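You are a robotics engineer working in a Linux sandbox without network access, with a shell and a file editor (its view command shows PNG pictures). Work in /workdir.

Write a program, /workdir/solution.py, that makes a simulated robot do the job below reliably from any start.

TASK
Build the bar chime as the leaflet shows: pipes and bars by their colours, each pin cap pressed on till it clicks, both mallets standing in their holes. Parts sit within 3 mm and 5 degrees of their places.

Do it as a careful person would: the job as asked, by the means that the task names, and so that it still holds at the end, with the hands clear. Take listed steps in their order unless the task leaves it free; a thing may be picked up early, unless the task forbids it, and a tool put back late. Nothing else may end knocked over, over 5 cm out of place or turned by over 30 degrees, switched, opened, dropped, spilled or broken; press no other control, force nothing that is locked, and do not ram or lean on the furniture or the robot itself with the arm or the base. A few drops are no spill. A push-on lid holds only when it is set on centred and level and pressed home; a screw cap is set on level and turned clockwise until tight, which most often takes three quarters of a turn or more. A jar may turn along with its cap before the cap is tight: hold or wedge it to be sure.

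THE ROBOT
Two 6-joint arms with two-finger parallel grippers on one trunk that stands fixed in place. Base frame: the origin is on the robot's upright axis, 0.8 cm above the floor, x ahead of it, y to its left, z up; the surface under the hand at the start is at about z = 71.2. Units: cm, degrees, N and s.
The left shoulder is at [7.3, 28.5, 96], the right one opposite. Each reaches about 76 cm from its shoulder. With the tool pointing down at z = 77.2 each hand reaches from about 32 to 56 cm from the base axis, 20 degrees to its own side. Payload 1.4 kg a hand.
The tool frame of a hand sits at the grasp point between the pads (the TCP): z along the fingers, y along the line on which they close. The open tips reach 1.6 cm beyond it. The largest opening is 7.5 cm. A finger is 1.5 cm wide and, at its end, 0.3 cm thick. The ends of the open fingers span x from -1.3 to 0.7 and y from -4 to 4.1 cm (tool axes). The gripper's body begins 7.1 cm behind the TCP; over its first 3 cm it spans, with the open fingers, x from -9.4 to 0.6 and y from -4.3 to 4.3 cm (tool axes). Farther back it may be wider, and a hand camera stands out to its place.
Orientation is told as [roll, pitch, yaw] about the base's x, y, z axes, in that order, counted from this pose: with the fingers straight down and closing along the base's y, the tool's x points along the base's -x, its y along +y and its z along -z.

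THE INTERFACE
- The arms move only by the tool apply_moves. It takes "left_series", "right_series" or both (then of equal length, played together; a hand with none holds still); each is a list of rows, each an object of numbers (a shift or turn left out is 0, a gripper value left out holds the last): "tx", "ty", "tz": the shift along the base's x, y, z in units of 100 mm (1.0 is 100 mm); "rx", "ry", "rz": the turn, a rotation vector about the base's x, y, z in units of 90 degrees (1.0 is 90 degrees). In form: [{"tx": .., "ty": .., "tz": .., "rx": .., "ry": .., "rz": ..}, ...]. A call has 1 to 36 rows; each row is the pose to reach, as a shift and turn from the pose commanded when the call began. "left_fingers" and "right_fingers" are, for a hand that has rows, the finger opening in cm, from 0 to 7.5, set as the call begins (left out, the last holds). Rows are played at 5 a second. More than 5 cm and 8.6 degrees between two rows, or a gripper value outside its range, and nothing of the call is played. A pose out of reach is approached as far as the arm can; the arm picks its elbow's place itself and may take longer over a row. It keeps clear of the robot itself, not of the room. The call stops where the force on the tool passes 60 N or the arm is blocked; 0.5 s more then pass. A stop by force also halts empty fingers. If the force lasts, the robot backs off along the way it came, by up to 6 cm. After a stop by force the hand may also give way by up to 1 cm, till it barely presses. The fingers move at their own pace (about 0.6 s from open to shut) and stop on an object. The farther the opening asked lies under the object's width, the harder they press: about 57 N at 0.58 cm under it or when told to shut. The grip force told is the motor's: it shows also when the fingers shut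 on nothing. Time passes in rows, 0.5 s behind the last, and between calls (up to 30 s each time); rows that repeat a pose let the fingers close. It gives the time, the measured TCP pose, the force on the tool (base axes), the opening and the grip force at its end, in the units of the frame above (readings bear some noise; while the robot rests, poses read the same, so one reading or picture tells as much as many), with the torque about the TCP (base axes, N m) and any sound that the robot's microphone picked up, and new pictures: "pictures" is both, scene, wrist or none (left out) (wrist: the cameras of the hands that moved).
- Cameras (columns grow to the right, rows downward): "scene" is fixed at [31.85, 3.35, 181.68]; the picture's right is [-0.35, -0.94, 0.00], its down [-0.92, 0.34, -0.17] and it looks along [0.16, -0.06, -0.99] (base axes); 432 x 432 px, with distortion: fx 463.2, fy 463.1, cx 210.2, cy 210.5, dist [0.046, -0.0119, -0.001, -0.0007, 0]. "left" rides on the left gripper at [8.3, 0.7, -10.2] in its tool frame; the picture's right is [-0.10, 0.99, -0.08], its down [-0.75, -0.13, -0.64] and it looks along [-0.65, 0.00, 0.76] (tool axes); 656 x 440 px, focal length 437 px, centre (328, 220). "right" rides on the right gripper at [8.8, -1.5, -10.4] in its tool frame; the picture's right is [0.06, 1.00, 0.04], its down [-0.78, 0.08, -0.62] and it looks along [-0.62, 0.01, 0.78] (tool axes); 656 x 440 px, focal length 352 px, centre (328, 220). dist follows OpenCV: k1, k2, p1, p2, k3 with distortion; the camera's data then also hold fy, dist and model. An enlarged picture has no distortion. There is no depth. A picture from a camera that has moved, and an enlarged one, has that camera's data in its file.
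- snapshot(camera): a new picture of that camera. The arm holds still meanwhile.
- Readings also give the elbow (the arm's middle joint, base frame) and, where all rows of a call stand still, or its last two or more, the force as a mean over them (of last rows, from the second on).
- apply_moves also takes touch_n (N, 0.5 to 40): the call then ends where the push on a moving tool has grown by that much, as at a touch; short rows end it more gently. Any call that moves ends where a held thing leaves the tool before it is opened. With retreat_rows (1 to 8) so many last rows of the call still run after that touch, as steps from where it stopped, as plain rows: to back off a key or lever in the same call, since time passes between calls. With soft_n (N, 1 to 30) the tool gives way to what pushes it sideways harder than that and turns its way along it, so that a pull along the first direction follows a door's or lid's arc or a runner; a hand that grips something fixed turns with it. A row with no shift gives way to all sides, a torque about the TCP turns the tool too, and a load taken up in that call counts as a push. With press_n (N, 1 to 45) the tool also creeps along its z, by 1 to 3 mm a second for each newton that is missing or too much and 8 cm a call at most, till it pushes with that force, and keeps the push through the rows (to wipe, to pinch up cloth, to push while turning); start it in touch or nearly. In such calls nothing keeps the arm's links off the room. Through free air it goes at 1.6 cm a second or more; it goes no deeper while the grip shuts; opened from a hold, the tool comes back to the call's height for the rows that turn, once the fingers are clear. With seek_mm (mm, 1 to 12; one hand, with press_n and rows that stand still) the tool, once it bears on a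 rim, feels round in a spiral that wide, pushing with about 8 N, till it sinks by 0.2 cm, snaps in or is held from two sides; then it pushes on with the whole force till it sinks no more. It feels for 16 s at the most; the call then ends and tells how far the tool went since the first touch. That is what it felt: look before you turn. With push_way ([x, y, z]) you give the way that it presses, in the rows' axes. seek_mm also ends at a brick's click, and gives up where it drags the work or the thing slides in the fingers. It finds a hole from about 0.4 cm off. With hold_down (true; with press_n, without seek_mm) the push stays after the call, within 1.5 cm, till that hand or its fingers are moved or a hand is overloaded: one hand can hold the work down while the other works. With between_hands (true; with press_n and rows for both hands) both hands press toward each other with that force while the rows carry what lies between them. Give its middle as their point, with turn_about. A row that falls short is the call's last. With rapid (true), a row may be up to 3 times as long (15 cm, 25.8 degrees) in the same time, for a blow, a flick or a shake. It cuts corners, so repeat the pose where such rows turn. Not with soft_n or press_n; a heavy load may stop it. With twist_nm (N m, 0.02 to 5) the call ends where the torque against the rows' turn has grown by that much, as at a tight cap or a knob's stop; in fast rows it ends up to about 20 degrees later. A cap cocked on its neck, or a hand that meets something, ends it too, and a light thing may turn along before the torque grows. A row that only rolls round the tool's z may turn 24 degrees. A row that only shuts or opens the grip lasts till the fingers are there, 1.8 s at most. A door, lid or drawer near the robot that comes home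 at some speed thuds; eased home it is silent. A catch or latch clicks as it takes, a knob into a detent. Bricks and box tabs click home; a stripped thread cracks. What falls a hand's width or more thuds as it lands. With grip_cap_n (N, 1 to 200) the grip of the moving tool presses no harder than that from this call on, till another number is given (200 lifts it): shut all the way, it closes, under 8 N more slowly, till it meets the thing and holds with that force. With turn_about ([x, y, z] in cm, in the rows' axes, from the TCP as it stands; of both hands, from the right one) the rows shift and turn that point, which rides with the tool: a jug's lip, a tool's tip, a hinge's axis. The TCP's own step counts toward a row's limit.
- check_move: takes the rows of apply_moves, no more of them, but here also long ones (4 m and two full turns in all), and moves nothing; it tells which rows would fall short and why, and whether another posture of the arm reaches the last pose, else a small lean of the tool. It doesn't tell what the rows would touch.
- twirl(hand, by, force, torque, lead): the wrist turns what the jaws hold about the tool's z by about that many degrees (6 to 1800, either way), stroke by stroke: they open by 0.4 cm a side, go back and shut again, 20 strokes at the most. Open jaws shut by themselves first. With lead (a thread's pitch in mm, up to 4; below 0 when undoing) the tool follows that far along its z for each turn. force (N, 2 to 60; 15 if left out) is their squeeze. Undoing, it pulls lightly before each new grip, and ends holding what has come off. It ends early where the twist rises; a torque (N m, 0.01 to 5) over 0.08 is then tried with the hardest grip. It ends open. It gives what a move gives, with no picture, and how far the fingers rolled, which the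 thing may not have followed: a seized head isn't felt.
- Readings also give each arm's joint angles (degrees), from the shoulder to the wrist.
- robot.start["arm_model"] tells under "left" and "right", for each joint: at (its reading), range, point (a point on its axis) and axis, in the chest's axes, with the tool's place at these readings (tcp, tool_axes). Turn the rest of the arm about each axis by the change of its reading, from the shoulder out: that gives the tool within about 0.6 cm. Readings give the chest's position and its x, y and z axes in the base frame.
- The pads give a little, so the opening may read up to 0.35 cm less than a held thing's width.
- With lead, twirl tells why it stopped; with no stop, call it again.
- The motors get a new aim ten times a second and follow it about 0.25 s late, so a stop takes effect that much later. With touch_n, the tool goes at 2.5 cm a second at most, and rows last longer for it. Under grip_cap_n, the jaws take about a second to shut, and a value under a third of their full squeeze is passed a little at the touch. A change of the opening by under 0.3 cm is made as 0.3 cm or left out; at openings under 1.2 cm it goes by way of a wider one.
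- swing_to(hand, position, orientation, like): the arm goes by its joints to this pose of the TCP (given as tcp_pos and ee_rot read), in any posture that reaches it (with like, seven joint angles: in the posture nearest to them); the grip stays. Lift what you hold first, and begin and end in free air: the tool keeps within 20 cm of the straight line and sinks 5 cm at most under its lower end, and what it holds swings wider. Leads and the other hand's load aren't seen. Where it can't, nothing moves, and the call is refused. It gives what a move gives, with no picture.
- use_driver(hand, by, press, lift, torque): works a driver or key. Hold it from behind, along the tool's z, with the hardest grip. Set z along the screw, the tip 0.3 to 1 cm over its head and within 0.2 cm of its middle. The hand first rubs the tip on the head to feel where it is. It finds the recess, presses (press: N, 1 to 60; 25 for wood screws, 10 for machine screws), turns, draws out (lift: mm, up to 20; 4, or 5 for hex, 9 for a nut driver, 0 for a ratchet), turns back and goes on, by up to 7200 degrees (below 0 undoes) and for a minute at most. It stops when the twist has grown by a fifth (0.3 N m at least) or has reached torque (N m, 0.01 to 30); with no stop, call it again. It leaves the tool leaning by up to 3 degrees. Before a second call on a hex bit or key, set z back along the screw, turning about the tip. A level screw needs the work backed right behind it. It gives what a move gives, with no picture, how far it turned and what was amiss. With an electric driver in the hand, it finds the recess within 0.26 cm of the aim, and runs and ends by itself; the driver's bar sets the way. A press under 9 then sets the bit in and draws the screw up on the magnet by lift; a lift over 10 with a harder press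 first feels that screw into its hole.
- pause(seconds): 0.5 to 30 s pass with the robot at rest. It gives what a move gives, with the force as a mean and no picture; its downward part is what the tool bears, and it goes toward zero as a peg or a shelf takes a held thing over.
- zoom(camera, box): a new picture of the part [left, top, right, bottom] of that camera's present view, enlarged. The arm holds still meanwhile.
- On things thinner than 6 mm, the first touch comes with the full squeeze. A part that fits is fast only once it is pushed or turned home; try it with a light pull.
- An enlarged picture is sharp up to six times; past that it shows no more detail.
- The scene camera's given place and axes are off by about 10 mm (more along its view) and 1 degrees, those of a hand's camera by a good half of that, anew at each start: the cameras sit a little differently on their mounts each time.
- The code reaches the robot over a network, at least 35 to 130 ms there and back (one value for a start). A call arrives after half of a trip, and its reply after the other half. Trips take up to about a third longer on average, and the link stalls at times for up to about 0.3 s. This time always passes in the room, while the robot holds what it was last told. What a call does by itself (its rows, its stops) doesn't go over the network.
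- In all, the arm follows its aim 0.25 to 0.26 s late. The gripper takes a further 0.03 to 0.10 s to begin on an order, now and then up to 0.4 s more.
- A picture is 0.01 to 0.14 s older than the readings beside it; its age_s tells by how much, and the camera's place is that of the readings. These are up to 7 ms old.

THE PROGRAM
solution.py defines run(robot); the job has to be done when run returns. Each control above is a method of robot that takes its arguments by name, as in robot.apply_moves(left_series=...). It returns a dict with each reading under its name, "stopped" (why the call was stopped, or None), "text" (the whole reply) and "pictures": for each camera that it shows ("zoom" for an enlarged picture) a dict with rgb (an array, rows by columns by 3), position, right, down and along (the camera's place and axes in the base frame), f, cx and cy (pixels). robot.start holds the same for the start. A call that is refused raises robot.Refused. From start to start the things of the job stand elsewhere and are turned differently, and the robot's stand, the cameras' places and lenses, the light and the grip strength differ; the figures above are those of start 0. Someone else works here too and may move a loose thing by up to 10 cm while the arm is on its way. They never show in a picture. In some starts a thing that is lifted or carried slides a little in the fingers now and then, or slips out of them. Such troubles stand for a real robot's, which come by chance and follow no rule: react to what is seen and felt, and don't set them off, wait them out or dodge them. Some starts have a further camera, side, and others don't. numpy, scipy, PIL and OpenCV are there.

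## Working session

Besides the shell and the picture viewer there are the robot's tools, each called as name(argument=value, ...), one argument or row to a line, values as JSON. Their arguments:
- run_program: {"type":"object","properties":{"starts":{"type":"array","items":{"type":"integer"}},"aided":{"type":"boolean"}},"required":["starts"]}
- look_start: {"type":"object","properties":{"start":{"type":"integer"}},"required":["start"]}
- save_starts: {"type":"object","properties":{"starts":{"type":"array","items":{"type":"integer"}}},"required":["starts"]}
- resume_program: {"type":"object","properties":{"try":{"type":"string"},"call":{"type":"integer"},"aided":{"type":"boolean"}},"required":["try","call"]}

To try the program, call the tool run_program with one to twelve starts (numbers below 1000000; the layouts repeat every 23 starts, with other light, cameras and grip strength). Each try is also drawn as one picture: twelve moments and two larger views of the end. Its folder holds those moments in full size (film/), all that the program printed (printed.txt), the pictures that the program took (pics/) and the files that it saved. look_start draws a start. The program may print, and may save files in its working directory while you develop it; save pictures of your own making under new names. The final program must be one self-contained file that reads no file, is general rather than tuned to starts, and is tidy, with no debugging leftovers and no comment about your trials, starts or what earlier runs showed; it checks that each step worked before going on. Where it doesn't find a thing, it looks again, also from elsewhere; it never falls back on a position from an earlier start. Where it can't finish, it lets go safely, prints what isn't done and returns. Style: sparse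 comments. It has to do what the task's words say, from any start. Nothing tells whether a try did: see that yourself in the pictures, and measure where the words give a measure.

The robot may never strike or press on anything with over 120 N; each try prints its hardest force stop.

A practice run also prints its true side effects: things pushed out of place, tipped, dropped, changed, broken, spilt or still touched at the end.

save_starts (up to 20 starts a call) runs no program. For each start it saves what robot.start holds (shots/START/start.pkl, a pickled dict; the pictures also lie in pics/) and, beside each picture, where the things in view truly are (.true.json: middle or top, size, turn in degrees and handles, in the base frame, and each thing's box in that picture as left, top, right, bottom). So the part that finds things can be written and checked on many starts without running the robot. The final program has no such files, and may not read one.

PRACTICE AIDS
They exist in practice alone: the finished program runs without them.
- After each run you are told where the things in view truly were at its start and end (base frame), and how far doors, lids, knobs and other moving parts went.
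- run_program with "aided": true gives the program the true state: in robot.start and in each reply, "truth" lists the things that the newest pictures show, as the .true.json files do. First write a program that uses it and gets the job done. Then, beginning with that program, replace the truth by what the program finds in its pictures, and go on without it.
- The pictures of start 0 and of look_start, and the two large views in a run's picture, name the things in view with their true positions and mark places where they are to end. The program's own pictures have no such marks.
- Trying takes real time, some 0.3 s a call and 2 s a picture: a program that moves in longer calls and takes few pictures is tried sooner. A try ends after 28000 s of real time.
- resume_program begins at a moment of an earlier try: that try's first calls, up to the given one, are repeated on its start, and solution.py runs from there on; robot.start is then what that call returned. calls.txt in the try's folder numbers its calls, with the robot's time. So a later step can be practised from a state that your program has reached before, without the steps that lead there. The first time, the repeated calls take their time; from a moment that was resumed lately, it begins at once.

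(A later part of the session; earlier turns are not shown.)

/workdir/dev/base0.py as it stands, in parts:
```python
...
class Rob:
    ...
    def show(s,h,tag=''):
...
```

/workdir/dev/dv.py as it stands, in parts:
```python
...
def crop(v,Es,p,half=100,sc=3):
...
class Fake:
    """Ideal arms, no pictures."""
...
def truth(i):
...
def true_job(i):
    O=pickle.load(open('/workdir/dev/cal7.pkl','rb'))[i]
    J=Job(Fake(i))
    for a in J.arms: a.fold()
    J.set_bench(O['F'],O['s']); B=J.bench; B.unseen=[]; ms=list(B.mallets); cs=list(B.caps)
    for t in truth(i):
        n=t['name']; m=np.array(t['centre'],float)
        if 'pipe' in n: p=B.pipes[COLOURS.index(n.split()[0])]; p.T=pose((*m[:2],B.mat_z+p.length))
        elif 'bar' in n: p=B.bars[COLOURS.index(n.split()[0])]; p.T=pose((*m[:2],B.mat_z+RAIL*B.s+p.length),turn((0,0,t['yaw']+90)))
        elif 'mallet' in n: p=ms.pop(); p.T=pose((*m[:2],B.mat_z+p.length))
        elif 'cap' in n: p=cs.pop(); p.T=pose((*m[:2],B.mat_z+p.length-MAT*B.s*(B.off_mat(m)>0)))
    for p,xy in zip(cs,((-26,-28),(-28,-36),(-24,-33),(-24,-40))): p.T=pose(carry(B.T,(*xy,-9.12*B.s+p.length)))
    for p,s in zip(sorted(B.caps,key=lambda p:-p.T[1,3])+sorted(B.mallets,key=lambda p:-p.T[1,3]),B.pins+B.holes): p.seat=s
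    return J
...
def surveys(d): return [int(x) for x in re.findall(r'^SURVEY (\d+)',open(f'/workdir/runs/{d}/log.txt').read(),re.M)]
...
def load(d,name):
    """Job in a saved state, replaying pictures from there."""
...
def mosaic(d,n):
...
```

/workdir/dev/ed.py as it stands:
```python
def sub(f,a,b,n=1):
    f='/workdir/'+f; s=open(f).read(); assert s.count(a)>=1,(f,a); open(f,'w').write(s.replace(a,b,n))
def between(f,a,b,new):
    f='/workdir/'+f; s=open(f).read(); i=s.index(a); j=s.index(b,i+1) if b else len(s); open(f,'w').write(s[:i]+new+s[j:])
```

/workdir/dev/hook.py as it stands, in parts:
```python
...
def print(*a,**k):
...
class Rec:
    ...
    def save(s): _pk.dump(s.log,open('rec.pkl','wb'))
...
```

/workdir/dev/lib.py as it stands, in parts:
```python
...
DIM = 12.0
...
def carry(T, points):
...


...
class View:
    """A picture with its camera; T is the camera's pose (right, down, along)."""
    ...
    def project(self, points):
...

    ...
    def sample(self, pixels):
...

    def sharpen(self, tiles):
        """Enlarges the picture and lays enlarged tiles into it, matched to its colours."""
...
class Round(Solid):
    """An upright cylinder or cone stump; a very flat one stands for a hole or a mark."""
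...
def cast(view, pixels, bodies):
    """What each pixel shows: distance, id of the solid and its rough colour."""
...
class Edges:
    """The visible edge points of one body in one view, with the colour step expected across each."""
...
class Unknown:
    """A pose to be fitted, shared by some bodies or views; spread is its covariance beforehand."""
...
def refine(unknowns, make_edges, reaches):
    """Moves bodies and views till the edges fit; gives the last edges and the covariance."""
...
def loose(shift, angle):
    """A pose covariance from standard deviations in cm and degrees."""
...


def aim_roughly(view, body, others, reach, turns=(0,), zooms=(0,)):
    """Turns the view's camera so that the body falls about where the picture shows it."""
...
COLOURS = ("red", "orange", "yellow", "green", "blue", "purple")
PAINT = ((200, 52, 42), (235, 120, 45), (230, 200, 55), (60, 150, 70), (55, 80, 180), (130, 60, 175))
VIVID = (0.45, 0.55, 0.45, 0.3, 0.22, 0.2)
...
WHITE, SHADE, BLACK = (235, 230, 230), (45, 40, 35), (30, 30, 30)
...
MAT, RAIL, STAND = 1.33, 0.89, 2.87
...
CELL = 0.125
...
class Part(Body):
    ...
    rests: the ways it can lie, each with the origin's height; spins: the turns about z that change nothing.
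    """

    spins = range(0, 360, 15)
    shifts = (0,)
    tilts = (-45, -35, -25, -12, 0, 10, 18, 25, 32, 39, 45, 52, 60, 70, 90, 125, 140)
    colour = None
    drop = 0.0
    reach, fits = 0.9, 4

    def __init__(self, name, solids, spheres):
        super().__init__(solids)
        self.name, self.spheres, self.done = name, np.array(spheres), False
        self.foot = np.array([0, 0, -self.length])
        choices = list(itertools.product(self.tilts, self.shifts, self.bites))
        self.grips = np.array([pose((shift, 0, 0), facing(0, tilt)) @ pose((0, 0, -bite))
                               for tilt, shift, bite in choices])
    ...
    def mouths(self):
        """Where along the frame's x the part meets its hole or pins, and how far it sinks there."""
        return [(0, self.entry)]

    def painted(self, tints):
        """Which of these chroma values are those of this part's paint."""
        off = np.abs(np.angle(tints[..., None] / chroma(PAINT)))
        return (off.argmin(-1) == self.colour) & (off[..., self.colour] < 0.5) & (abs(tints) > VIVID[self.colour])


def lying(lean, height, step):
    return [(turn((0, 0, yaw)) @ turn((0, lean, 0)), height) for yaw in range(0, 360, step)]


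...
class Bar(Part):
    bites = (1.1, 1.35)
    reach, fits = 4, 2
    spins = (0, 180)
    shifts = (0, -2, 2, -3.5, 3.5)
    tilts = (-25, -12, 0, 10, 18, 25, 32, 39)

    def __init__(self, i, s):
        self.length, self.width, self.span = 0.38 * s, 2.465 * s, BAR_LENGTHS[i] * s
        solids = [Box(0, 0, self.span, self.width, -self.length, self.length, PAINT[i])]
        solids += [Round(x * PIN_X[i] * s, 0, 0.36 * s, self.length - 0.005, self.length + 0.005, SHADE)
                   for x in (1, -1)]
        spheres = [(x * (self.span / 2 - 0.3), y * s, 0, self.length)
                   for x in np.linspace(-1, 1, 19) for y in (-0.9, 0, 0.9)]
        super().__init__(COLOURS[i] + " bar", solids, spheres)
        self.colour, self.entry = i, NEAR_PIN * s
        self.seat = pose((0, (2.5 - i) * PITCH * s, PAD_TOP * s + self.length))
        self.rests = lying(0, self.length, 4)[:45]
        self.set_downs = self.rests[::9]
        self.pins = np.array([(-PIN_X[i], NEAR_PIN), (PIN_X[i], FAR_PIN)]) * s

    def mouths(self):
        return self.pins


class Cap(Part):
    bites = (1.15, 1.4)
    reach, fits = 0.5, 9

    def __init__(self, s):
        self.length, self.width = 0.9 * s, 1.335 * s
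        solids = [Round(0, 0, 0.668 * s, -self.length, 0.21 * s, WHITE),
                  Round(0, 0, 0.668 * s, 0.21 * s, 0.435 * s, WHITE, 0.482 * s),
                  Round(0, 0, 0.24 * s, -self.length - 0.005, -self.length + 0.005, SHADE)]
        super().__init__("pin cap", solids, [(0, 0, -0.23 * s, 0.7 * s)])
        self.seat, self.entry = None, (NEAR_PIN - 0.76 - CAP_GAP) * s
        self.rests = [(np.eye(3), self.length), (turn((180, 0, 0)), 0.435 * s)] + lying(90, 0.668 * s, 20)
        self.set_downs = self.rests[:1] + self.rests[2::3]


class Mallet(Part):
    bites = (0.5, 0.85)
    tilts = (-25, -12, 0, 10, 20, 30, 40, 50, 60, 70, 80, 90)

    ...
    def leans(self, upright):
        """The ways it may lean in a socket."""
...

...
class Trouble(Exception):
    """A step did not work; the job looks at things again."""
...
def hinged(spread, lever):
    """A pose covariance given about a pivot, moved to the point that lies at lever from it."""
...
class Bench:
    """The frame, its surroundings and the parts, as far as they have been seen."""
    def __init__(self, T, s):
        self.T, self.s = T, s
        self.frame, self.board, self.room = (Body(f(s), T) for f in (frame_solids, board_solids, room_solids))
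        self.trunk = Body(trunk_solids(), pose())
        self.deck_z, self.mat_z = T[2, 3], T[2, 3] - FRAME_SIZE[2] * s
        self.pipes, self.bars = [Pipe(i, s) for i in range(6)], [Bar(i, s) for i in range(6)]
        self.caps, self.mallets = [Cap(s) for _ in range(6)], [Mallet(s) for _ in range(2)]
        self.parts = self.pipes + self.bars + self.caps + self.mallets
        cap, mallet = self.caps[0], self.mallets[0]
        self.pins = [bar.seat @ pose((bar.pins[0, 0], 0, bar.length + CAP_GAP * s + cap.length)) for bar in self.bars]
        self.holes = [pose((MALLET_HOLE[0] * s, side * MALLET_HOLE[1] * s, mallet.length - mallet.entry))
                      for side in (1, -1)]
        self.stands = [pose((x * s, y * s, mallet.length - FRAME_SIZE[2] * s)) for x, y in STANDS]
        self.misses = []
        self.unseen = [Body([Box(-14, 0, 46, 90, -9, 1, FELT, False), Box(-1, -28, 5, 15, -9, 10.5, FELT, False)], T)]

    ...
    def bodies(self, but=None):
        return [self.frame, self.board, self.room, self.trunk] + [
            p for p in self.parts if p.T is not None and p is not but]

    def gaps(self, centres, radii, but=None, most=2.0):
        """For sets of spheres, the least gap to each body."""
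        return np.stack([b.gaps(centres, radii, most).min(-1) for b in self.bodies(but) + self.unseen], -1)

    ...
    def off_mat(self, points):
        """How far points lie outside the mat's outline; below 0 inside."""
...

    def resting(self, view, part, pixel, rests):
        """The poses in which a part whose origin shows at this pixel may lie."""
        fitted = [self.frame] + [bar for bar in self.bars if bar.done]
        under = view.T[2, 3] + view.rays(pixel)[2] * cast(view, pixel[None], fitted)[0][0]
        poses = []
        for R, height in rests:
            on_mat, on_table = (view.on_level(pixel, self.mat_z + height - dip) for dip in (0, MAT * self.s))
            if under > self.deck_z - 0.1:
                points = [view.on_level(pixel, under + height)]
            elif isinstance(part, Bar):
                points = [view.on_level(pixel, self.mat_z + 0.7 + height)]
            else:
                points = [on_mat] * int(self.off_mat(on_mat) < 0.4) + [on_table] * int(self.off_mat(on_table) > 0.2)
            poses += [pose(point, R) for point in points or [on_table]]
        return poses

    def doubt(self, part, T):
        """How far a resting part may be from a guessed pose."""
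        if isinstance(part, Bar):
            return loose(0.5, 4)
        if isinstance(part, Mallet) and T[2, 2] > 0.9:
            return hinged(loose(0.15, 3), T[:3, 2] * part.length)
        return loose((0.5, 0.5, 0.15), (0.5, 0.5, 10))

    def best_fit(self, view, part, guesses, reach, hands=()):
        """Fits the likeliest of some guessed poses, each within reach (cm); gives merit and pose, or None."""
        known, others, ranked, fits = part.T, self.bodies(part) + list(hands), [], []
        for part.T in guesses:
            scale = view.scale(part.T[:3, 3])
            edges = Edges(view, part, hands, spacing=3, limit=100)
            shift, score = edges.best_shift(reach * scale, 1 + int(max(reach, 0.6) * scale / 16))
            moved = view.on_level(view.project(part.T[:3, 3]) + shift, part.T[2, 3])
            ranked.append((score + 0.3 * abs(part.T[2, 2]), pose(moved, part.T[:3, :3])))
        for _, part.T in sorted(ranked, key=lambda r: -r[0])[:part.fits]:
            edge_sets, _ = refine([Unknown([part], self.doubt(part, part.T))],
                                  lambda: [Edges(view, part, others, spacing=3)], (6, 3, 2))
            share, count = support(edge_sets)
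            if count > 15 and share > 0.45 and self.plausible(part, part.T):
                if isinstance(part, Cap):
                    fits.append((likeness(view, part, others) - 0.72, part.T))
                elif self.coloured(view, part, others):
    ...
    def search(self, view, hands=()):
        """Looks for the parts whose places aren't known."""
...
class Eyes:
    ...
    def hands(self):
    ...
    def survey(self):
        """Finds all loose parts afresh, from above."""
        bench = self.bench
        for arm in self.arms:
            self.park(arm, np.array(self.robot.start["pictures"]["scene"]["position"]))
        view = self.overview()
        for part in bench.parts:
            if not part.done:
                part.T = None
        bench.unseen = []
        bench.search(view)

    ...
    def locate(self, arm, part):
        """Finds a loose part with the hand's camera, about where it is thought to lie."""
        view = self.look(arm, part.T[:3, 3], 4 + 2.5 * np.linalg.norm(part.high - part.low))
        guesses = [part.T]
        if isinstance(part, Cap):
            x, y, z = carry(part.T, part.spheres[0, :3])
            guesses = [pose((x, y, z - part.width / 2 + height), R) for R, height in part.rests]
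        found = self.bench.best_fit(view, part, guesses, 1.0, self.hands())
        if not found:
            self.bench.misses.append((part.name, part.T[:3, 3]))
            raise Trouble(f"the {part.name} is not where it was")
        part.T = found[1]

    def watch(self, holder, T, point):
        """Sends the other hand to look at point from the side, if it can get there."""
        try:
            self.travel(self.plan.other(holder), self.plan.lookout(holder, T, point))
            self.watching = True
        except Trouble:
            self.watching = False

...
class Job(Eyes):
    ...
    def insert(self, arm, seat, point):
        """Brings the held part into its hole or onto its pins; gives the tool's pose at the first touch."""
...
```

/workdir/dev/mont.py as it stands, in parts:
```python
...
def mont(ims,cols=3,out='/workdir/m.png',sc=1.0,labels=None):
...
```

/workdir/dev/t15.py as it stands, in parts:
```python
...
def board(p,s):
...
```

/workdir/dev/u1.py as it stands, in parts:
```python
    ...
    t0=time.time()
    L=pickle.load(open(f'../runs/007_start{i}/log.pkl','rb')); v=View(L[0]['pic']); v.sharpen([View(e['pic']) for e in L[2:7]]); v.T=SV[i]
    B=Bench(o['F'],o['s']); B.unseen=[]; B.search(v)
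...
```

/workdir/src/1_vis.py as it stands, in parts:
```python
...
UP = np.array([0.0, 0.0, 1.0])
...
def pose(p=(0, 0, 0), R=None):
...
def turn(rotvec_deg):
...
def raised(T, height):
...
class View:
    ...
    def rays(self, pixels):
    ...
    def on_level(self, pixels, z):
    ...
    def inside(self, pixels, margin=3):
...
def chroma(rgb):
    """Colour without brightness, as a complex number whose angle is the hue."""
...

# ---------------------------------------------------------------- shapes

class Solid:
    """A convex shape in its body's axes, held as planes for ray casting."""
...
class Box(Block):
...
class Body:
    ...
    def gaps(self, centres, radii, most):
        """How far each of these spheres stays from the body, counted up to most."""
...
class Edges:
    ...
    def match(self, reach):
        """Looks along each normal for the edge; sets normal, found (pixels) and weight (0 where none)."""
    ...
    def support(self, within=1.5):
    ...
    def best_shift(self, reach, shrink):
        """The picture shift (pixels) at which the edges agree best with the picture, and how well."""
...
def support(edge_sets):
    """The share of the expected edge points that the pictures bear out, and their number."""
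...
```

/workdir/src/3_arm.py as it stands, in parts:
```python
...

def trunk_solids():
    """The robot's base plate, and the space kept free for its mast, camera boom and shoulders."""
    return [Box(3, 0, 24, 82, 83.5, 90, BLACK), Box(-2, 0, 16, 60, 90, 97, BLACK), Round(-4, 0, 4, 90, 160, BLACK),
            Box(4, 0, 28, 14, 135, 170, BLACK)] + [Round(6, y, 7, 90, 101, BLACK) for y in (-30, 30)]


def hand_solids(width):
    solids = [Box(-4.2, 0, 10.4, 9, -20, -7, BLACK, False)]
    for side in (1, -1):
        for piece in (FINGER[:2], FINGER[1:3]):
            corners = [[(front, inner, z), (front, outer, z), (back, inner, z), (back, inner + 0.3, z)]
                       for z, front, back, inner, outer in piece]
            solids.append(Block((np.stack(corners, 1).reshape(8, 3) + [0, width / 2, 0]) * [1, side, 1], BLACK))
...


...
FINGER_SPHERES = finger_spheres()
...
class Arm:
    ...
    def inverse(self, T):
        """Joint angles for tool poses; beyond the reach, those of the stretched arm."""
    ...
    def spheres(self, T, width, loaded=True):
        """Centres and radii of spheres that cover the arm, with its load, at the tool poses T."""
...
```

```bash
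cd /workdir/dev && cat > a.py <<'EOF'
from dv import *
D=pickle.load(open(sorted(glob.glob('../runs/*_start9/D.pkl'))[-1],'rb')); J=Job(Fake(9)); plate=Body([Box(3,0,24,82,83.5,90,BLACK)],pose())
nf=2*len(FINGER_SPHERES); groups=dict(finger=slice(0,nf),palm=slice(nf,nf+9),motor6=slice(nf+9,nf+11),cam=slice(nf+11,nf+15),fore=slice(-7,-1),m5=slice(-1,None))
bad={k:[] for k in groups}; ok={k:[] for k in groups}; odd=[]
for i,P,t in D:
    a=J.arms[i]; m=re.search(r'row (\d+): ([a-z \']+); short by ([\d.]+)',t); k=int(m.group(1))-1 if m else len(P)
    if k<6 or t.startswith('REF'): continue
    c,r=a.spheres(P,7.5); g=plate.gaps(c,r,30)
    for n,s in groups.items(): ok[n].append(g[5:k,s].min())
    if m and 'body' in m[2]:
        n=min(groups,key=lambda n:g[k,groups[n]].min()); bad[n].append(g[k].min())
        if g[k].min()>2.6: odd.append((n,i,g[k].min().round(1),c[k,g[k].argmin()].round(0),a.inverse(P[k]).round(0)))
for n in groups: print(n,'ok min',np.sort(ok[n])[:4],'bad',len(bad[n]),np.percentile(bad[n],(0,25,50,75,90,100)) if bad[n] else '')
for o in sorted(odd,key=lambda o:-o[2])[:16]: print(*o)
EOF
python a.py
```

```text
finger ok min [-4.3  -3.52 -3.09 -3.04] bad 71 [-1.2   0.04  0.74  1.19  1.52  2.69]
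palm ok min [-4.64 -4.59 -2.59 -2.35] bad 40 [-0.58  1.19  1.53  1.86  2.15  3.27]
motor6 ok min [-2.7  -2.38 -1.05 -0.92] bad 18 [-1.51  0.43  1.36  2.9   4.15  4.71]
cam ok min [-4.61 -4.16 -4.15 -4.09] bad 90 [-4.96  0.18  1.69  2.41  3.19  4.77]
fore ok min [-3.45  0.3   0.58  1.39] bad 4 [1.38 1.52 2.38 3.66 4.49 5.04]
m5 ok min [-1.63 -0.78  0.33  0.88] bad 0 
fore 0 5.0 [23. 19. 96.] [ 33.  25. 152. -23. 101.  21.]
cam 0 4.8 [19. 43. 79.] [-25.  16. 157. -14.  65. -49.]
motor6 1 4.7 [24. -2. 90.] [ 56.  37. 119.  25. 122.  93.]
motor6 0 4.4 [24. -2. 91.] [ 61.  37. 120.  -7. 113.  33.]
cam 0 4.2 [19.  9. 79.] [ 49.  33. 128.  -0. 101.  29.]
motor6 0 4.0 [23. 42. 93.] [-34.  11. 161. -27.  62. -33.]
cam 0 3.8 [19. 33. 79.] [ 10.  17. 159. -15.  80. -28.]
cam 1 3.7 [ 19. -42.  80.] [-38.  12. 161. -37.  87.  -3.]
motor6 1 3.7 [23.  3. 92.] [ 63.  37. 119. -10. 110.  26.]
cam 0 3.6 [ 19. -11.  80.] [ 63.  53.  81.  52. 120.  93.]
cam 1 3.5 [19. 10. 80.] [ 65.  50.  86.  26. 120.  57.]
cam 0 3.4 [19. 10. 80.] [ 50.  31. 128.   2.  99.  24.]
cam 1 3.4 [ 19. -10.  80.] [ 52.  30. 122.  36. 142.  70.]
palm 0 3.3 [20. 27. 81.] [ -7.  42. 141.  27.  70.  74.]
cam 0 3.2 [19. -3. 80.] [60. 51. 92. 26. 98. 35.]
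cam 0 3.2 [19. 40. 81.] [-16.  16. 154.  -9.  78. -30.]
```

```bash
cd /workdir && cat > /tmp/e.py <<'EOF'
import sys; sys.path.insert(0,'/workdir/dev')
from ed import *
between('src/3_arm.py','def trunk_solids','def hand_solids','''def trunk_solids():
    """The space that the robot keeps free round its base plate, mast and shoulders."""
    return [Box(0, 0, 35.6, 87, 60, 92, BLACK), Box(-2, 0, 16, 60, 90, 97, BLACK), Round(-4, 0, 4, 90, 160, BLACK),
            Box(4, 0, 28, 14, 135, 170, BLACK)] + [Round(6, y, 7, 90, 101, BLACK) for y in (-30, 30)]


''')
sub('src/4_bench.py','''        self.trunk = Body(trunk_solids(), pose())
''','''        self.plate, self.trunk = Body([Box(3, 0, 24, 82, 83.5, 90, BLACK)], pose()), Body(trunk_solids(), pose())
''')
sub('src/4_bench.py','self.room, self.trunk] + [','self.room, self.plate] + [')
sub('src/4_bench.py','''        return np.stack([b.gaps(centres, radii, most).min(-1) for b in self.bodies(but) + self.unseen], -1)''',
'''        bodies = self.bodies(but) + [self.trunk] + self.unseen
        return np.stack([body.gaps(centres, radii, most).min(-1) for body in bodies], -1)''')
EOF
python /tmp/e.py; cat src/*.py > dev/lib.py; for i in 0 9; do ln -sf printed.txt runs/020_start$i/log.txt; done
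cd dev; mkdir -p ms; cat > mk.py <<'EOF'
from dv import *
def put(name,v,F,s,done):
    v.rgb=np.clip(v.rgb,0,255).astype(np.uint8); pickle.dump((v.__dict__,F,s,done),open(f'ms/{name}.pkl','wb'))
if len(sys.argv)==1:
    OUT=pickle.load(open('cal7.pkl','rb')); SV=pickle.load(open('sv7.pkl','rb'))
    for i,o in OUT.items():
        L=pickle.load(open(f'../runs/007_start{i}/log.pkl','rb')); v=View(L[0]['pic']); v.sharpen([View(e['pic']) for e in L[2:7]]); v.T=SV[i]; put(f'007_{i:02d}_000',v,o['F'],o['s'],{})
for d in [x.split('/')[-1] for g in (sys.argv[1:] or ['020','023']) for x in glob.glob(f'../runs/{g}*')]:
    seen=set()
    for n in surveys(d):
        S=pickle.load(open(f'../runs/{d}/st_{n}.pkl','rb')); done={k:p[0] for k,p in enumerate(S['parts']) if p[1]}
        if len(done) in seen: continue
        seen.add(len(done)); J,v=mosaic(d,n); B=J.bench
        if d=='023_start10':
            aim_roughly(v,B.frame,[],90,(-3,0,3),(-.03,0,.03)); refine([Unknown([v],loose(3,3))],lambda:[Edges(v,B.frame,[B.board])],(10,6,3,2)); refine([Unknown([v],loose(1,1))],lambda:[Edges(v,b,B.bodies()) for b in (B.frame,B.board)],(4,2,2))
        put(f'{d[:3]}_{int(d[9:]):02d}_{n:03d}',v,B.T,B.s,done)
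EOF
cat >> dv.py <<'EOF'
def mosaics(pat='*'):
    for f in sorted(glob.glob(f'/workdir/dev/ms/{pat}.pkl')):
        D,F,s,done=pickle.load(open(f,'rb')); v=View.__new__(View); v.__dict__=D; v.rgb=v.rgb.astype(np.float32); B=Bench(F,s); B.unseen=[]
        for k,T in done.items(): B.parts[k].T=T; B.parts[k].done=True
        yield f.split('/')[-1][:-4],v,B
EOF
timeout 500 python mk.py; ls ms | tr '\n' ' '
cat > a.py <<'EOF'
from dv import *
def strength(rgb,blur):
    light=np.log(cv2.GaussianBlur(rgb.astype(np.float32),(0,0),blur)+DIM)
    return np.sqrt(np.mean(cv2.Sobel(light,-1,1,0)**2+cv2.Sobel(light,-1,0,1)**2,2))/8
ims=[]
for name,v,B in itertools.chain(mosaics('023_01_06*'),mosaics('023_04_06*'),mosaics('007_11*'),mosaics('007_06*')):
    t0=time.time()
    xs,ys=np.meshgrid(np.arange(-36,21,CELL),np.arange(-56,56,CELL),indexing='ij'); px=v.project(carry(B.T,np.stack([xs,ys,0*xs+B.mat_z+1-B.deck_z],-1))); fl=v.sample(px)
    _,own,dr=cast(v,px.reshape(-1,2),B.bodies()); known=cv2.dilate((strength(dr.reshape(fl.shape),.3)>.01).astype(np.uint8),np.ones((5,5)))
    g=strength(fl,.7); g=g*g/(g*g+.02**2)*(1-known); print(time.time()-t0)
    ims+=[np.clip(fl,0,255).astype(np.uint8)[::-1,::-1][60:,380:],(g*255).astype(np.uint8)[::-1,::-1][60:,380:]]
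mont(ims,4,sc=.85)
EOF
python a.py
```

```text
007_00_000.pkl 007_01_000.pkl 007_02_000.pkl 007_03_000.pkl 007_04_000.pkl 007_05_000.pkl 007_06_000.pkl 007_07_000.pkl 007_08_000.pkl 007_09_000.pkl 007_10_000.pkl 007_11_000.pkl 020_00_057.pkl 020_00_137.pkl 020_09_063.pkl 020_09_404.pkl 020_09_484.pkl 020_09_541.pkl 023_01_062.pkl 023_01_390.pkl 023_02_062.pkl 023_02_190.pkl 023_02_397.pkl 023_02_497.pkl 023_02_553.pkl 023_03_062.pkl 023_03_192.pkl 023_03_272.pkl 023_04_062.pkl 023_04_111.pkl 023_08_058.pkl 023_08_365.pkl 023_10_063.pkl 023_10_204.pkl 023_10_411.pkl 1.3884966373443604
1.0854921340942383
1.0079686641693115
0.7933785915374756
```

View /workdir/m.png

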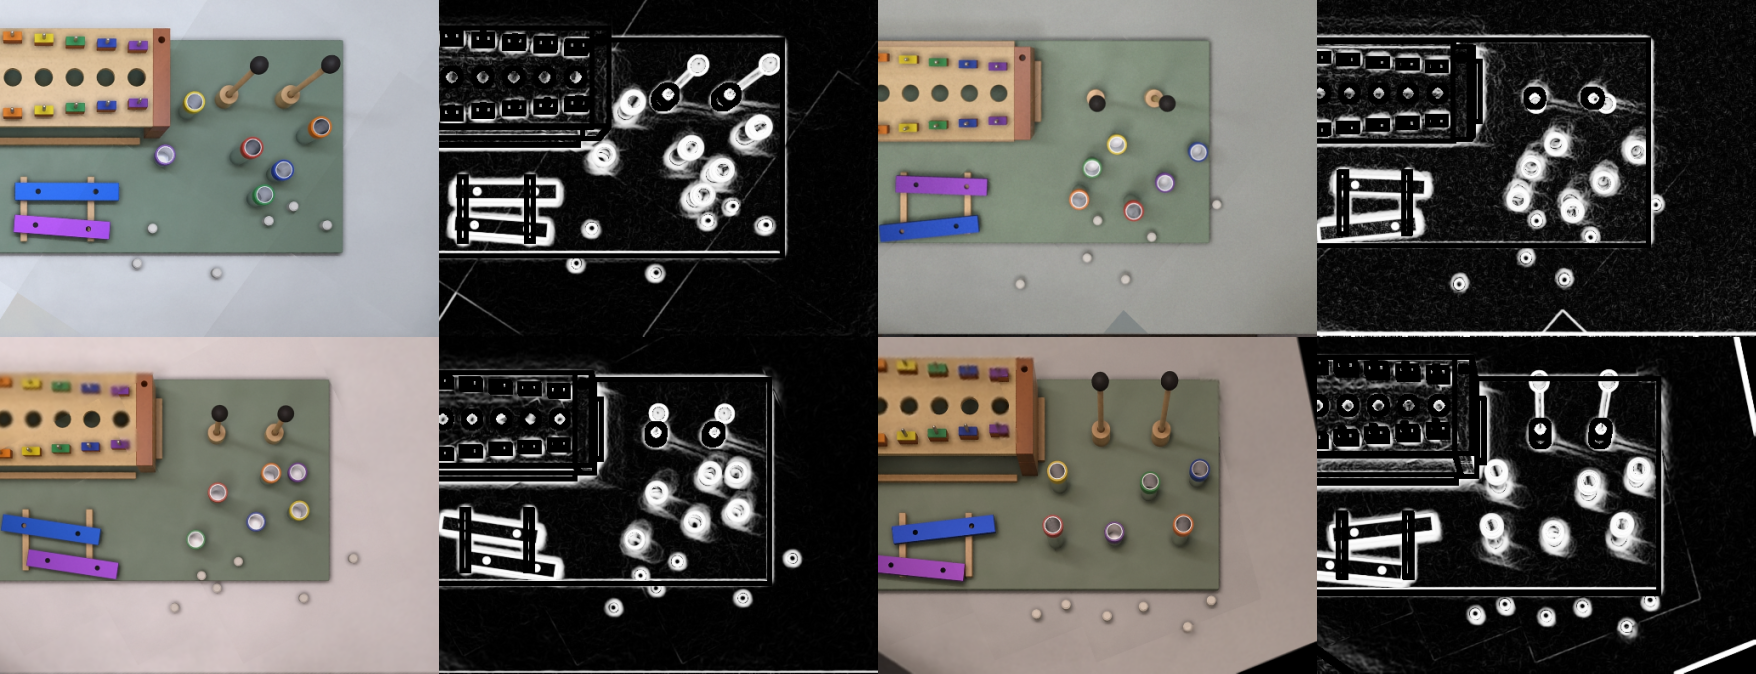

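```bash
cd /workdir/dev && cat > a.py <<'EOF'
from dv import *
def rings(flat,radius):
    light=np.log(cv2.GaussianBlur(flat,(0,0),0.7)+DIM)
    slope=(cv2.Sobel(light,-1,1,0)+1j*cv2.Sobel(light,-1,0,1))/8
    field=np.mean(slope**2,2)/(np.mean(abs(slope)**2,2)+0.02**2)
    steps=np.arange(-14,15)*CELL; z=steps+1j*steps[:,None]
    ring=abs(abs(z)-radius)<0.2
    k=ring*np.exp(2j*np.angle(z))/ring.sum()
    m=cv2.filter2D(field.real,-1,k.real)+cv2.filter2D(field.imag,-1,k.imag)
    peaks=(m==cv2.dilate(m,np.ones((13,13))))&(m>0.25)
    return np.argwhere(peaks)[np.argsort(-m[peaks])],np.sort(m[peaks])[::-1]
H=[]
for name,v,B in mosaics():
    if name[-3:] in('111','484','541','497','190','204','137'): continue
    xs,ys=np.meshgrid(np.arange(-36,21,CELL),np.arange(-56,56,CELL),indexing='ij'); px=v.project(carry(B.T,np.stack([xs,ys,0*xs+B.mat_z+1-B.deck_z],-1))); fl=v.sample(px)
    some=px[::12,::12].reshape(-1,2); v.tint=chroma(np.median(v.sample(some[v.inside(some)&(cast(v,some,B.bodies())[1]==id(B.room.solids[0]))]),0))
    tr=truth(int(name[4:6]))
    for t in tr:
        n=t['name']
        if 'bar' in n:
            p=B.bars[COLOURS.index(n.split()[0])]
            if not p.done: p.T=pose((*t['centre'][:2],B.mat_z+1.27),turn((0,0,t['yaw']+90)))
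    for m,s in zip(B.mallets,B.stands): m.T=B.T@s
    out=[]
    for r in (1.25,.68):
        c,val=rings(fl,r); P=px[tuple(c.T)]; ok=np.isin(cast(v,P,B.bodies())[1],[id(B.room.solids[0]),id(B.board.solids[0])])
        out.append((val[ok][:9]*100).astype(int))
        if r>1:
            for t in tr:
                if 'pipe' in t['name']:
                    p=B.pipes[COLOURS.index(t['name'].split()[0])]
                    if p.done: continue
                    Q=v.on_level(P[ok][:9],B.mat_z+p.length+.55); k=cdist(Q[:,:2],[t['centre'][:2]]).argmin(); p.T=pose(Q[k]-UP*.55)
                    Es,_=refine([Unknown([p],loose((.5,.5,.01),.01))],lambda:[Edges(v,p,B.bodies(p),3)],(4,2))
                    a=np.arange(40)*np.pi/20; c=np.mean(chroma(v.sample(v.project(carry(p.T,np.c_[1.29*np.cos(a),1.29*np.sin(a),0*a+.55]*B.s)))))-v.tint
                    H.append((p.colour,np.angle(c/chroma(PAINT[p.colour])),abs(c),support(Es)[0]))
    print(name,sum(not p.done for p in B.pipes),out[0],sum(not p.done for p in B.caps),out[1])
H=np.array(H); print(np.angle(chroma(PAINT)))
for i in range(6): h=H[H[:,0]==i]; print(COLOURS[i],*[np.percentile(h[:,j],(0,10,50,90,100)) for j in (1,2,3)])
EOF
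timeout 500 python a.py
```

```text
007_00_000 6 [97 95 95 95 94 92 66 62 61] 6 [93 92 85 83 82 81 56 53 50]
007_01_000 6 [97 97 96 95 94 92 67 66 64] 6 [95 95 94 92 69 62 61 52 45]
007_02_000 6 [97 97 97 96 94 93 66 65 65] 6 [95 94 94 84 82 82 57 51 50]
007_03_000 6 [97 97 97 96 94 93 63 62 61] 6 [94 92 82 82 81 81 40 39 37]
007_04_000 6 [97 96 96 96 96 96 62 60 60] 6 [92 91 85 82 80 79 46 43 43]
007_05_000 6 [97 96 95 95 95 94 69 69 69] 6 [97 97 96 96 93 80 72 60 48]
007_06_000 6 [97 97 96 95 95 95 65 62 60] 6 [85 80 79 78 77 77 50 45 44]
007_07_000 6 [96 96 95 95 94 94 68 65 62] 6 [95 95 92 89 87 85 49 48 46]
007_08_000 6 [97 96 96 96 94 94 69 68 67] 6 [96 96 95 94 93 72 50 43 42]
007_09_000 6 [97 97 97 97 96 96 67 65 61] 6 [93 81 80 79 79 76 57 54 51]
007_10_000 6 [97 97 96 95 95 94 69 63 63] 6 [90 84 81 81 79 66 61 59 58]
007_11_000 6 [97 97 97 97 96 96 60 58 58] 6 [92 87 74 70 69 62 62 53 50]
020_00_057 6 [96 95 95 94 94 94 62 62 60] 6 [93 92 84 82 82 79 51 49 38]
020_09_063 6 [98 97 97 97 97 95 67 65 60] 6 [93 82 81 80 78 73 36 36 35]
020_09_404 0 [66 66 60 59 59 37 35 35 34] 6 [94 82 81 79 79 74 55 50 50]
023_01_062 6 [97 97 96 95 95 94 67 66 64] 6 [95 95 94 92 67 64 50 38 38]
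023_01_390 0 [68 67 66 64 56 55 40 38 36] 6 [95 95 94 93 68 63 58 53 46]
023_02_062 6 [97 97 96 96 93 93 65 65 65] 6 [95 93 92 85 83 81 51 50 37]
023_02_397 0 [66 66 64 63 62 62 35 34 33] 6 [94 93 92 85 83 81 61 61 48]
023_02_553 0 [67 64 35 34 33 33 33 32 31] 2 [84 83 61 60 50 41 39 38 33]
023_03_062 6 [97 97 97 96 94 92 64 63 63] 6 [95 93 84 82 82 80 37 36 36]
023_03_192 1 [97 65 64 63 62 54 53 52 52] 6 [95 94 84 82 82 81 36 36 36]
023_03_272 0 [64 63 63 61 53 51 50 46 45] 6 [95 94 84 82 82 80 45 37 36]
023_04_062 6 [97 97 97 96 96 95 61 58 57] 6 [93 91 82 82 79 78 45 44 43]
023_08_058 6 [97 96 96 96 95 94 67 64 64] 6 [97 96 96 96 95 74 35 35 34]
023_08_365 0 [67 65 65 64 48 36 34 34 33] 6 [97 97 96 96 95 74 39 37 35]
023_10_063 6 [97 97 97 95 94 94 68 67 65] 6 [92 82 81 79 78 71 41 34 34]
023_10_411 0 [69 67 65 58 48 41 36 36 36] 6 [92 83 80 79 78 71 54 48 46]
[ 0.11  0.61  0.95  2.24 -2.39 -1.33]
red [-0.2  -0.17 -0.06  0.04  0.06] [0.38 0.51 0.66 0.74 0.74] [0.64 0.7  0.83 0.92 1.  ]
orange [-0.18 -0.13 -0.09 -0.    0.03] [0.54 0.55 0.6  0.89 0.97] [0.7  0.8  0.83 0.89 0.89]
yellow [-0.11 -0.05 -0.01  0.03  0.08] [0.5  0.54 0.74 0.86 0.97] [0.68 0.71 0.86 0.9  0.91]
green [-0.14 -0.06  0.04  0.14  0.2 ] [0.27 0.28 0.41 0.47 0.5 ] [0.55 0.57 0.78 0.9  0.93]
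blue [-0.04 -0.02  0.02  0.1   0.18] [0.37 0.4  0.58 0.66 0.68] [0.59 0.73 0.86 0.92 0.93]
purple [-0.25 -0.23 -0.14 -0.11 -0.1 ] [0.29 0.32 0.38 0.48 0.54] [0.53 0.68 0.83 0.89 0.98]
```

```bash
cd /workdir && cat > /tmp/e.py <<'EOF'
import sys; sys.path.insert(0,'/workdir/dev')
from ed import *
between('src/4_bench.py','    def resting(self',None,'''    def resting(self, view, part, pixel, rests):
        """The poses in which a part whose origin shows at this pixel may lie."""
        fitted = [self.frame] + [bar for bar in self.bars if bar.done]
        under = view.T[2, 3] + view.rays(pixel)[2] * cast(view, pixel[None], fitted)[0][0]
        poses = []
        for R, height in rests:
            if under > self.deck_z - 0.1:
                levels = [under, self.deck_z + 2.5] if isinstance(part, Bar) else [under]
            elif self.off_mat(view.on_level(pixel, self.mat_z + height)) > 0.3:
                levels = [self.mat_z - MAT * self.s]
            else:
                levels = [self.mat_z + RAIL * self.s * isinstance(part, Bar)]
            poses += [pose(view.on_level(pixel, level + height), R) for level in levels]
        return poses

    def doubt(self, view, part):
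        """How far a resting part may be from its guessed pose; only a close view tells its height and lean."""
        if isinstance(part, Mallet) and part.T[2, 2] > 0.9:
            return hinged(loose(0.15, 3), part.T[:3, 2] * part.length)
        if np.linalg.norm(view.T[:3, 3] - part.T[:3, 3]) > 24:
            return loose((0.5, 0.5, 0.02), (0.1, 0.1, 10))
        return loose(0.5, 4) if isinstance(part, (Bar, Mallet)) else loose((0.5, 0.5, 0.15), (0.5, 0.5, 10))

    def best_fit(self, view, part, guesses, reach, hands):
        """Fits the likeliest of some guessed poses, each within reach (cm); gives how well it fits and the pose."""
        known, others, ranked, fits = part.T, self.bodies(part) + hands, [], [(0, None)]
        for part.T in guesses:
            scale = view.scale(part.T[:3, 3])
            edges = Edges(view, part, hands, spacing=3, limit=100)
            shift, score = edges.best_shift(reach * scale, 1 + int(max(reach, 0.6) * scale / 16))
            moved = view.on_level(view.project(part.T[:3, 3]) + shift, part.T[2, 3])
            ranked.append((score + 0.1 * abs(part.T[2, 2]), pose(moved, part.T[:3, :3])))
        for _, part.T in sorted(ranked, key=lambda r: -r[0])[:8]:
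            edge_sets, _ = refine([Unknown([part], self.doubt(view, part))],
                                  lambda: [Edges(view, part, others, spacing=3, limit=400)], (8, 5, 3, 2))
            share, count = support(edge_sets)
            if count > 20 and self.plausible(part, part.T):
                fits.append((share, part.T))
                if share > 0.95:
                    break
        part.T = known
        return max(fits, key=lambda f: f[0])

    def plausible(self, part, T):
        """Whether the part at T stays out of all else."""
        spheres = part.spheres[-5:] if isinstance(part, Mallet) else part.spheres
        centres, radii = carry(T, spheres[:, :3]), spheres[:, 3]
        return all(body.gaps(centres, radii, 0).min() > (-0.9 if body is self.board else -0.6)
                   for body in self.bodies(part) if body is not self.room)

    def hue_error(self, view, part, T, hands):
        """How far (radians) the picture's hue is from the part's paint, where that should show."""
        solid = next(s for s in part.solids if tuple(s.colour) == PAINT[part.colour])
        box = view.project(carry(T, solid.corners))
        pixels = np.stack(np.meshgrid(*np.linspace(box.min(0), box.max(0), 25).T), -1).reshape(-1, 2)
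        owners = cast(view, pixels, [Body(part.solids, T)] + self.bodies() + hands)[1]
        pixels = pixels[view.inside(pixels) & (owners == id(solid))]
        tint = np.mean(chroma(view.sample(pixels))) - view.tint if len(pixels) else 0
        return hue_gap(tint, PAINT[part.colour]) if abs(tint) > 0.7 * VIVID[part.colour] else np.pi

    def search(self, view, hands):
        """Looks for the parts whose places aren't known: first upright, then in any way they can lie."""
        xs, ys = np.meshgrid(np.arange(-36, 21, CELL), np.arange(-56, 56, CELL), indexing="ij")
        pixels = view.project(carry(self.T, np.stack([xs, ys, np.full_like(xs, self.mat_z + 1 - self.deck_z)], -1)))
        flat, some = view.sample(pixels), pixels[::12, ::12].reshape(-1, 2)
        table = some[view.inside(some) & (cast(view, some, self.bodies() + hands)[1] == id(self.room.solids[0]))]
        if len(table) > 30:
            view.tint = chroma(np.median(view.sample(table), axis=0))
        tints = (chroma(flat) - view.tint) * view.inside(pixels)

        def painted_spots(kind):
            spots = np.vstack([np.zeros((0, 2))] + [pixels[patches(tints, part)] for part in missing(kind)])
            return [spot for spot in spots if not self.known_paint(view, spot)]

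        for socket in self.stands + self.holes:
            for mallet in missing(self.mallets)[:1]:
                share, T = self.best_fit(view, mallet, mallet.leans(self.T @ socket), 0.2, hands)
                mallet.T = T if share > 0.6 and self.dark(view, T[:3, 3]) else None
        self.assign(view, self.bars, painted_spots(self.bars), hands)
        self.assign(view, self.pipes, pixels[rings(flat, 1.25, 0.78)], hands, upright=True)
        self.assign(view, self.pipes, painted_spots(self.pipes), hands)
        heads = [spot for spot in pixels[rings(flat, 1.08, 0.7)] if self.dark(view, view.on_level(spot, self.mat_z))]
        self.assign(view, self.mallets, heads, hands)
        spots = [spot for spot in pixels[rings(flat, 0.68, 0.52)] if self.may_be_cap(view, spot, hands)]
        poses = [self.resting(view, self.caps[0], spot, self.caps[0].rests[:1])[0] for spot in spots]
        for T in sorted(poses, key=lambda T: self.times_missed(self.caps[0], T)):
            for cap in missing(self.caps)[:1]:
                cap.T = T if self.plausible(cap, T) else None

    def dark(self, view, point):
        return view.sample(view.project(point[None])).max() < 0.55 * np.median(view.rgb[::20, ::20])

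    def surroundings(self, view, pixel, radius, hands):
        """The pixel and a ring round it (cm), and what the known things put there."""
        turns = np.arange(8) * np.pi / 4
        ring = np.c_[np.cos(turns), np.sin(turns)] * radius * view.scale(view.on_level(pixel, self.mat_z))
        pixels = np.vstack([pixel, pixel + ring])
        return pixels, *cast(view, pixels, self.bodies() + hands)

    def known_paint(self, view, pixel):
        """Whether the colour at this pixel is that of a thing known to be there."""
        drawn = self.surroundings(view, pixel, 0.4, [])[3]
        tint = chroma(view.sample(pixel[None]))[0] - view.tint
        return ((hue_gap(tint, drawn) < 0.55) & (abs(chroma(drawn)) > 0.45)).any()

    def may_be_cap(self, view, pixel, hands):
        """Whether a round spot is white and stands free on a known surface."""
        pixels, depths, owners, _ = self.surroundings(view, pixel, 0.9, hands)
        grounds = [id(body.solids[0]) for body in [self.room, self.board, self.frame] + self.bars]
        rgb = view.sample(pixels)
        return (view.inside(pixels).all() and owners[0] in grounds and np.sum(abs(depths - depths[0]) > 3) < 3
                and abs(chroma(rgb[0]) - view.tint) < 0.16 and rgb[0].mean() > 0.85 * np.median(rgb[1:].mean(1)))

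    def times_missed(self, part, T):
        return sum(name == part.name and np.linalg.norm(point - T[:3, 3]) < 1.2 for name, point in self.misses)

    def assign(self, view, kind, spots, hands, upright=False):
        """Gives the missing parts of one kind the best poses that fit at these pixels."""
        fits = []
        for part, spot in itertools.product(missing(kind), spots):
            if isinstance(part, Bar) and hue_gap(chroma(view.sample(spot[None]))[0] - view.tint, PAINT[part.colour]) > 0.6:
                continue
            guesses = self.resting(view, part, spot, part.rests[:1 if upright else None])
            share, T = self.best_fit(view, part, guesses, part.reach, hands)
            if share > (0.45 if upright else 0.58) and not (upright and self.times_missed(part, T)):
                error = 0 if part.colour is None else self.hue_error(view, part, T, hands)
                if error < 0.5:
                    fits.append((share - error - self.times_missed(part, T), part, T))
        for _, part, T in sorted(fits, key=lambda f: -f[0]):
            if part.T is None and self.plausible(part, T):
                part.T = T


def missing(parts):
    return [part for part in parts if part.T is None]


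def patches(tints, part):
    """The cells of a flattened picture at the middles of the largest patches of the part's paint."""
    off = hue_gap(tints[..., None], PAINT)
    mask = (off.argmin(-1) == part.colour) & (off[..., part.colour] < 0.5) & (abs(tints) > VIVID[part.colour])
    _, _, stats, middles = cv2.connectedComponentsWithStats(
        cv2.morphologyEx(mask.astype(np.uint8), cv2.MORPH_CLOSE, np.ones((5, 5))))
    area, extent = stats[1:, 4] * CELL ** 2, stats[1:, 2:4].max(1) * CELL
    area = area * (area > 8 if isinstance(part, Bar) else extent < 6)
    chosen = [k for k in np.argsort(-area)[:7] if area[k] > 0.4]
    return tuple(middles[1:][chosen, ::-1].astype(int).T)


def rings(flat, radius, least):
    """The cells of a flattened picture round which the edges run in a circle, the roundest first."""
    light = np.log(cv2.GaussianBlur(flat, (0, 0), 0.7) + DIM)
    slope = (cv2.Sobel(light, -1, 1, 0) + 1j * cv2.Sobel(light, -1, 0, 1)) / 8
    field = np.mean(slope ** 2, axis=2) / (np.mean(abs(slope) ** 2, axis=2) + 0.02 ** 2)
    steps = np.arange(-14, 15) * CELL
    around = steps + 1j * steps[:, None]
    ring = abs(abs(around) - radius) < 0.2
    kernel = ring * np.exp(2j * np.angle(around)) / ring.sum()
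    roundness = cv2.filter2D(field.real, -1, kernel.real) + cv2.filter2D(field.imag, -1, kernel.imag)
    peaks = (roundness == cv2.dilate(roundness, np.ones((13, 13)))) & (roundness > least)
    return tuple(np.argwhere(peaks)[np.argsort(-roundness[peaks])].T)
''')
sub('src/1_vis.py','''

# ---------------------------------------------------------------- shapes''','''

def hue_gap(tint, rgb):
    return np.abs(np.angle(tint * np.conj(chroma(rgb))))


# ---------------------------------------------------------------- shapes''')
between('src/2_kit.py','''
    def painted(self''','''

def lying''','')
sub('src/2_kit.py','reach, fits = 0.9, 4','reach = 0.9')
sub('src/2_kit.py','reach, fits = 4, 2','reach = 2.5')
sub('src/2_kit.py','    reach, fits = 0.5, 9\n','')
sub('src/2_kit.py','((200, 52, 42), (235, 120, 45), (230, 200, 55), (60, 150, 70), (55, 80, 180), (130, 60, 175))','((200, 49, 42), (235, 112, 45), (230, 200, 55), (60, 150, 70), (55, 80, 180), (122, 60, 180))')
between('src/6_eyes.py','''        guesses = [part.T]''','''    def watch(''','''        share, T = self.bench.best_fit(view, part, part.variants(), 1.0, self.hands())
        if share < 0.6 or isinstance(part, Pipe) and abs(T[2, 3] - part.T[2, 3]) > 0.45:
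            self.bench.misses.append((part.name, part.T[:3, 3]))
            raise Trouble(f"the {part.name} is not where it was")
        part.T = T

''')
sub('src/6_eyes.py','bench.search(view)','bench.search(view, self.hands())')
sub('src/2_kit.py','''        return [(0, self.entry)]
''','''        return [(0, self.entry)]

    def variants(self):
        """The poses that look like the present one from afar."""
        return [self.T]
''')
sub('src/2_kit.py','''        return self.pins
''','''        return self.pins

    def variants(self):
        return [raised(self.T, z) @ pose(R=turn((0, lean, 0))) for z in (-0.8, -0.4, 0, 0.3) for lean in (0, -6, 6)]
''')
sub('src/2_kit.py','''self.rests[2::3]
''','''self.rests[2::3]

    def variants(self):
        x, y, z = carry(self.T, self.spheres[0, :3])
        return [pose((x, y, z - self.width / 2 + height), R) for R, height in self.rests]
''')
EOF
python /tmp/e.py; cat src/*.py > dev/lib.py; cd dev; cat > u1.py <<'EOF'
from dv import *
ims=[];lab=[]
for name,v,B in mosaics(sys.argv[1] if len(sys.argv)>1 else '*'):
    t0=time.time(); B.search(v,[]); tr=truth(int(name[4:6])); out=[]
    for p in B.parts:
        if p.done: continue
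        if p.T is None: out.append('MISSING '+p.name); continue
        c=carry(p.T,(p.low+p.high)/2); E=Edges(v,p,B.bodies(),3); E.match(2)
        d=min([np.linalg.norm(c-t['centre']) for t in tr if set(p.name.split())<=set(t['name'].split())]+[99])
        if isinstance(p,Cap): ims.append(crop(v,[],p.T[:3,3],24,1.2))
        elif d>1.6 or E.support()<.65 or p.T[2,2]<.995: out.append(f"{p.name} {E.support()*100:.0f}"+(f'!{d:.1f}' if d>1.6 else '')+(f'^{np.degrees(np.arccos(p.T[2,2])):.0f}' if p.T[2,2]<.999 else ''))
    print(name,f'{time.time()-t0:.0f}s',*out,sep=' | ')
mont(ims,30,out='/workdir/m%s.png'%(sys.argv[2] if len(sys.argv)>2 else ''))
EOF
(timeout 550 python u1.py '007*' 2 > /tmp/o1 2>&1 &) ; timeout 550 python u1.py '02*'; cat /tmp/o1
```

```text
020_00_057 | 8s
020_00_137 | 7s | orange pipe 82!32.8
020_09_063 | 9s
020_09_404 | 1s
020_09_484 | 1s
020_09_541 | 1s
023_01_062 | 8s
023_01_390 | 1s
023_02_062 | 8s | blue pipe 56
023_02_190 | 6s | blue pipe 54
023_02_397 | 1s
023_02_497 | 1s
023_02_553 | 1s
023_03_062 | 8s | purple pipe 50 | MISSING red bar | orange bar 59!10.5
023_03_192 | 5s | purple pipe 51 | MISSING red bar | orange bar 59!10.5
023_03_272 | 4s
023_04_062 | 8s | green pipe 53 | purple pipe 64
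023_04_111 | 7s | green pipe 55
023_08_058 | 8s | orange pipe 70!1.8 | green pipe 68!1.7 | purple pipe 62!1.7 | mallet 95!1.7 | mallet 92!1.9
023_08_365 | 1s | mallet 95!1.7 | mallet 91!1.8
023_10_063 | 9s
023_10_204 | 6s
023_10_411 | 1s
007_00_000 | 10s
007_01_000 | 8s
007_02_000 | 7s | blue pipe 60
007_03_000 | 9s
007_04_000 | 8s | green pipe 54
007_05_000 | 8s
007_06_000 | 8s | red pipe 91!1.8 | orange pipe 85!1.9 | yellow pipe 90!2.2 | green pipe 90!2.1 | blue pipe 93!2.2 | purple pipe 92!1.8 | MISSING red bar | MISSING orange bar | MISSING yellow bar | MISSING green bar | blue bar 89!2.1 | purple bar 78!2.0 | mallet 95!2.4 | mallet 95!2.4
007_07_000 | 9s | red pipe 83!1.6 | green pipe 86!1.6
007_08_000 | 9s | red pipe 80!1.7 | orange pipe 81!2.1 | yellow pipe 86!1.7 | green pipe 85!1.9 | purple pipe 90!1.9 | mallet 94!1.9 | mallet 90!2.1
007_09_000 | 9s
007_10_000 | 9s | MISSING red bar | MISSING orange bar | yellow bar 64 | MISSING green bar
007_11_000 | 10s | red pipe 64 | green pipe 59
```

```bash
cd /workdir/dev && cat > a.py <<'EOF'
from dv import *
a=np.vstack([cv2.imread(f'/workdir/m{s}.png')[...,::-1] for s in ('','2')]); ims=[]
for name,v,B in itertools.chain(mosaics('023_03_062'),mosaics('007_06*'),mosaics('007_10*')):
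    B.search(v,[]); ims.append(flat(v,B,[Edges(v,p,[],3) for p in B.bars if p.T is not None],.07,(-27,0),(10,50)))
    for y in (20,25,31,36): c=v.sample(v.project(carry(B.T,[(-10,y,-6.3)])))[0]; t=chroma(c)-v.tint; print(name,y,c,np.angle(t).round(2),abs(t).round(2),np.round(v.tint,2))
b=np.hstack(ims); w=max(a.shape[1],b.shape[1])
Image.fromarray(np.vstack([np.pad(i,((0,0),(0,w-i.shape[1]),(0,0))) for i in (a,b)])).save('/workdir/m3.png')
EOF
python a.py
```

```text
023_03_062 20 [255.   249.44  62.94] 1.05 0.95 (0.05+0.06j)
023_03_062 25 [203.    55.21  15.53] 0.43 1.39 (0.05+0.06j)
023_03_062 31 [ 54.34 143.01  77.38] 2.57 0.62 (0.05+0.06j)
023_03_062 36 [199.03 112.5   12.37] 0.81 1.52 (0.05+0.06j)
007_06_000 20 [28.69 25.69 23.41] 1.88 0.01 (0.09+0.03j)
007_06_000 25 [31.84 26.91 25.56] -0.33 0.02 (0.09+0.03j)
007_06_000 31 [26.59 23.59 20.72] 1.27 0.03 (0.09+0.03j)
007_06_000 36 [25. 22. 20.] 1.41 0.01 (0.09+0.03j)
007_10_000 20 [231.81 205.81  51.87] 0.98 1.04 (0.02-0j)
007_10_000 25 [61.5  35.62 27.62] 0.31 0.43 (0.02-0j)
007_10_000 31 [ 46.2  114.75  55.52] 2.3 0.6 (0.02-0j)
007_10_000 36 [59.   57.2  57.16] 0.11 0.0 (0.02-0j)
```

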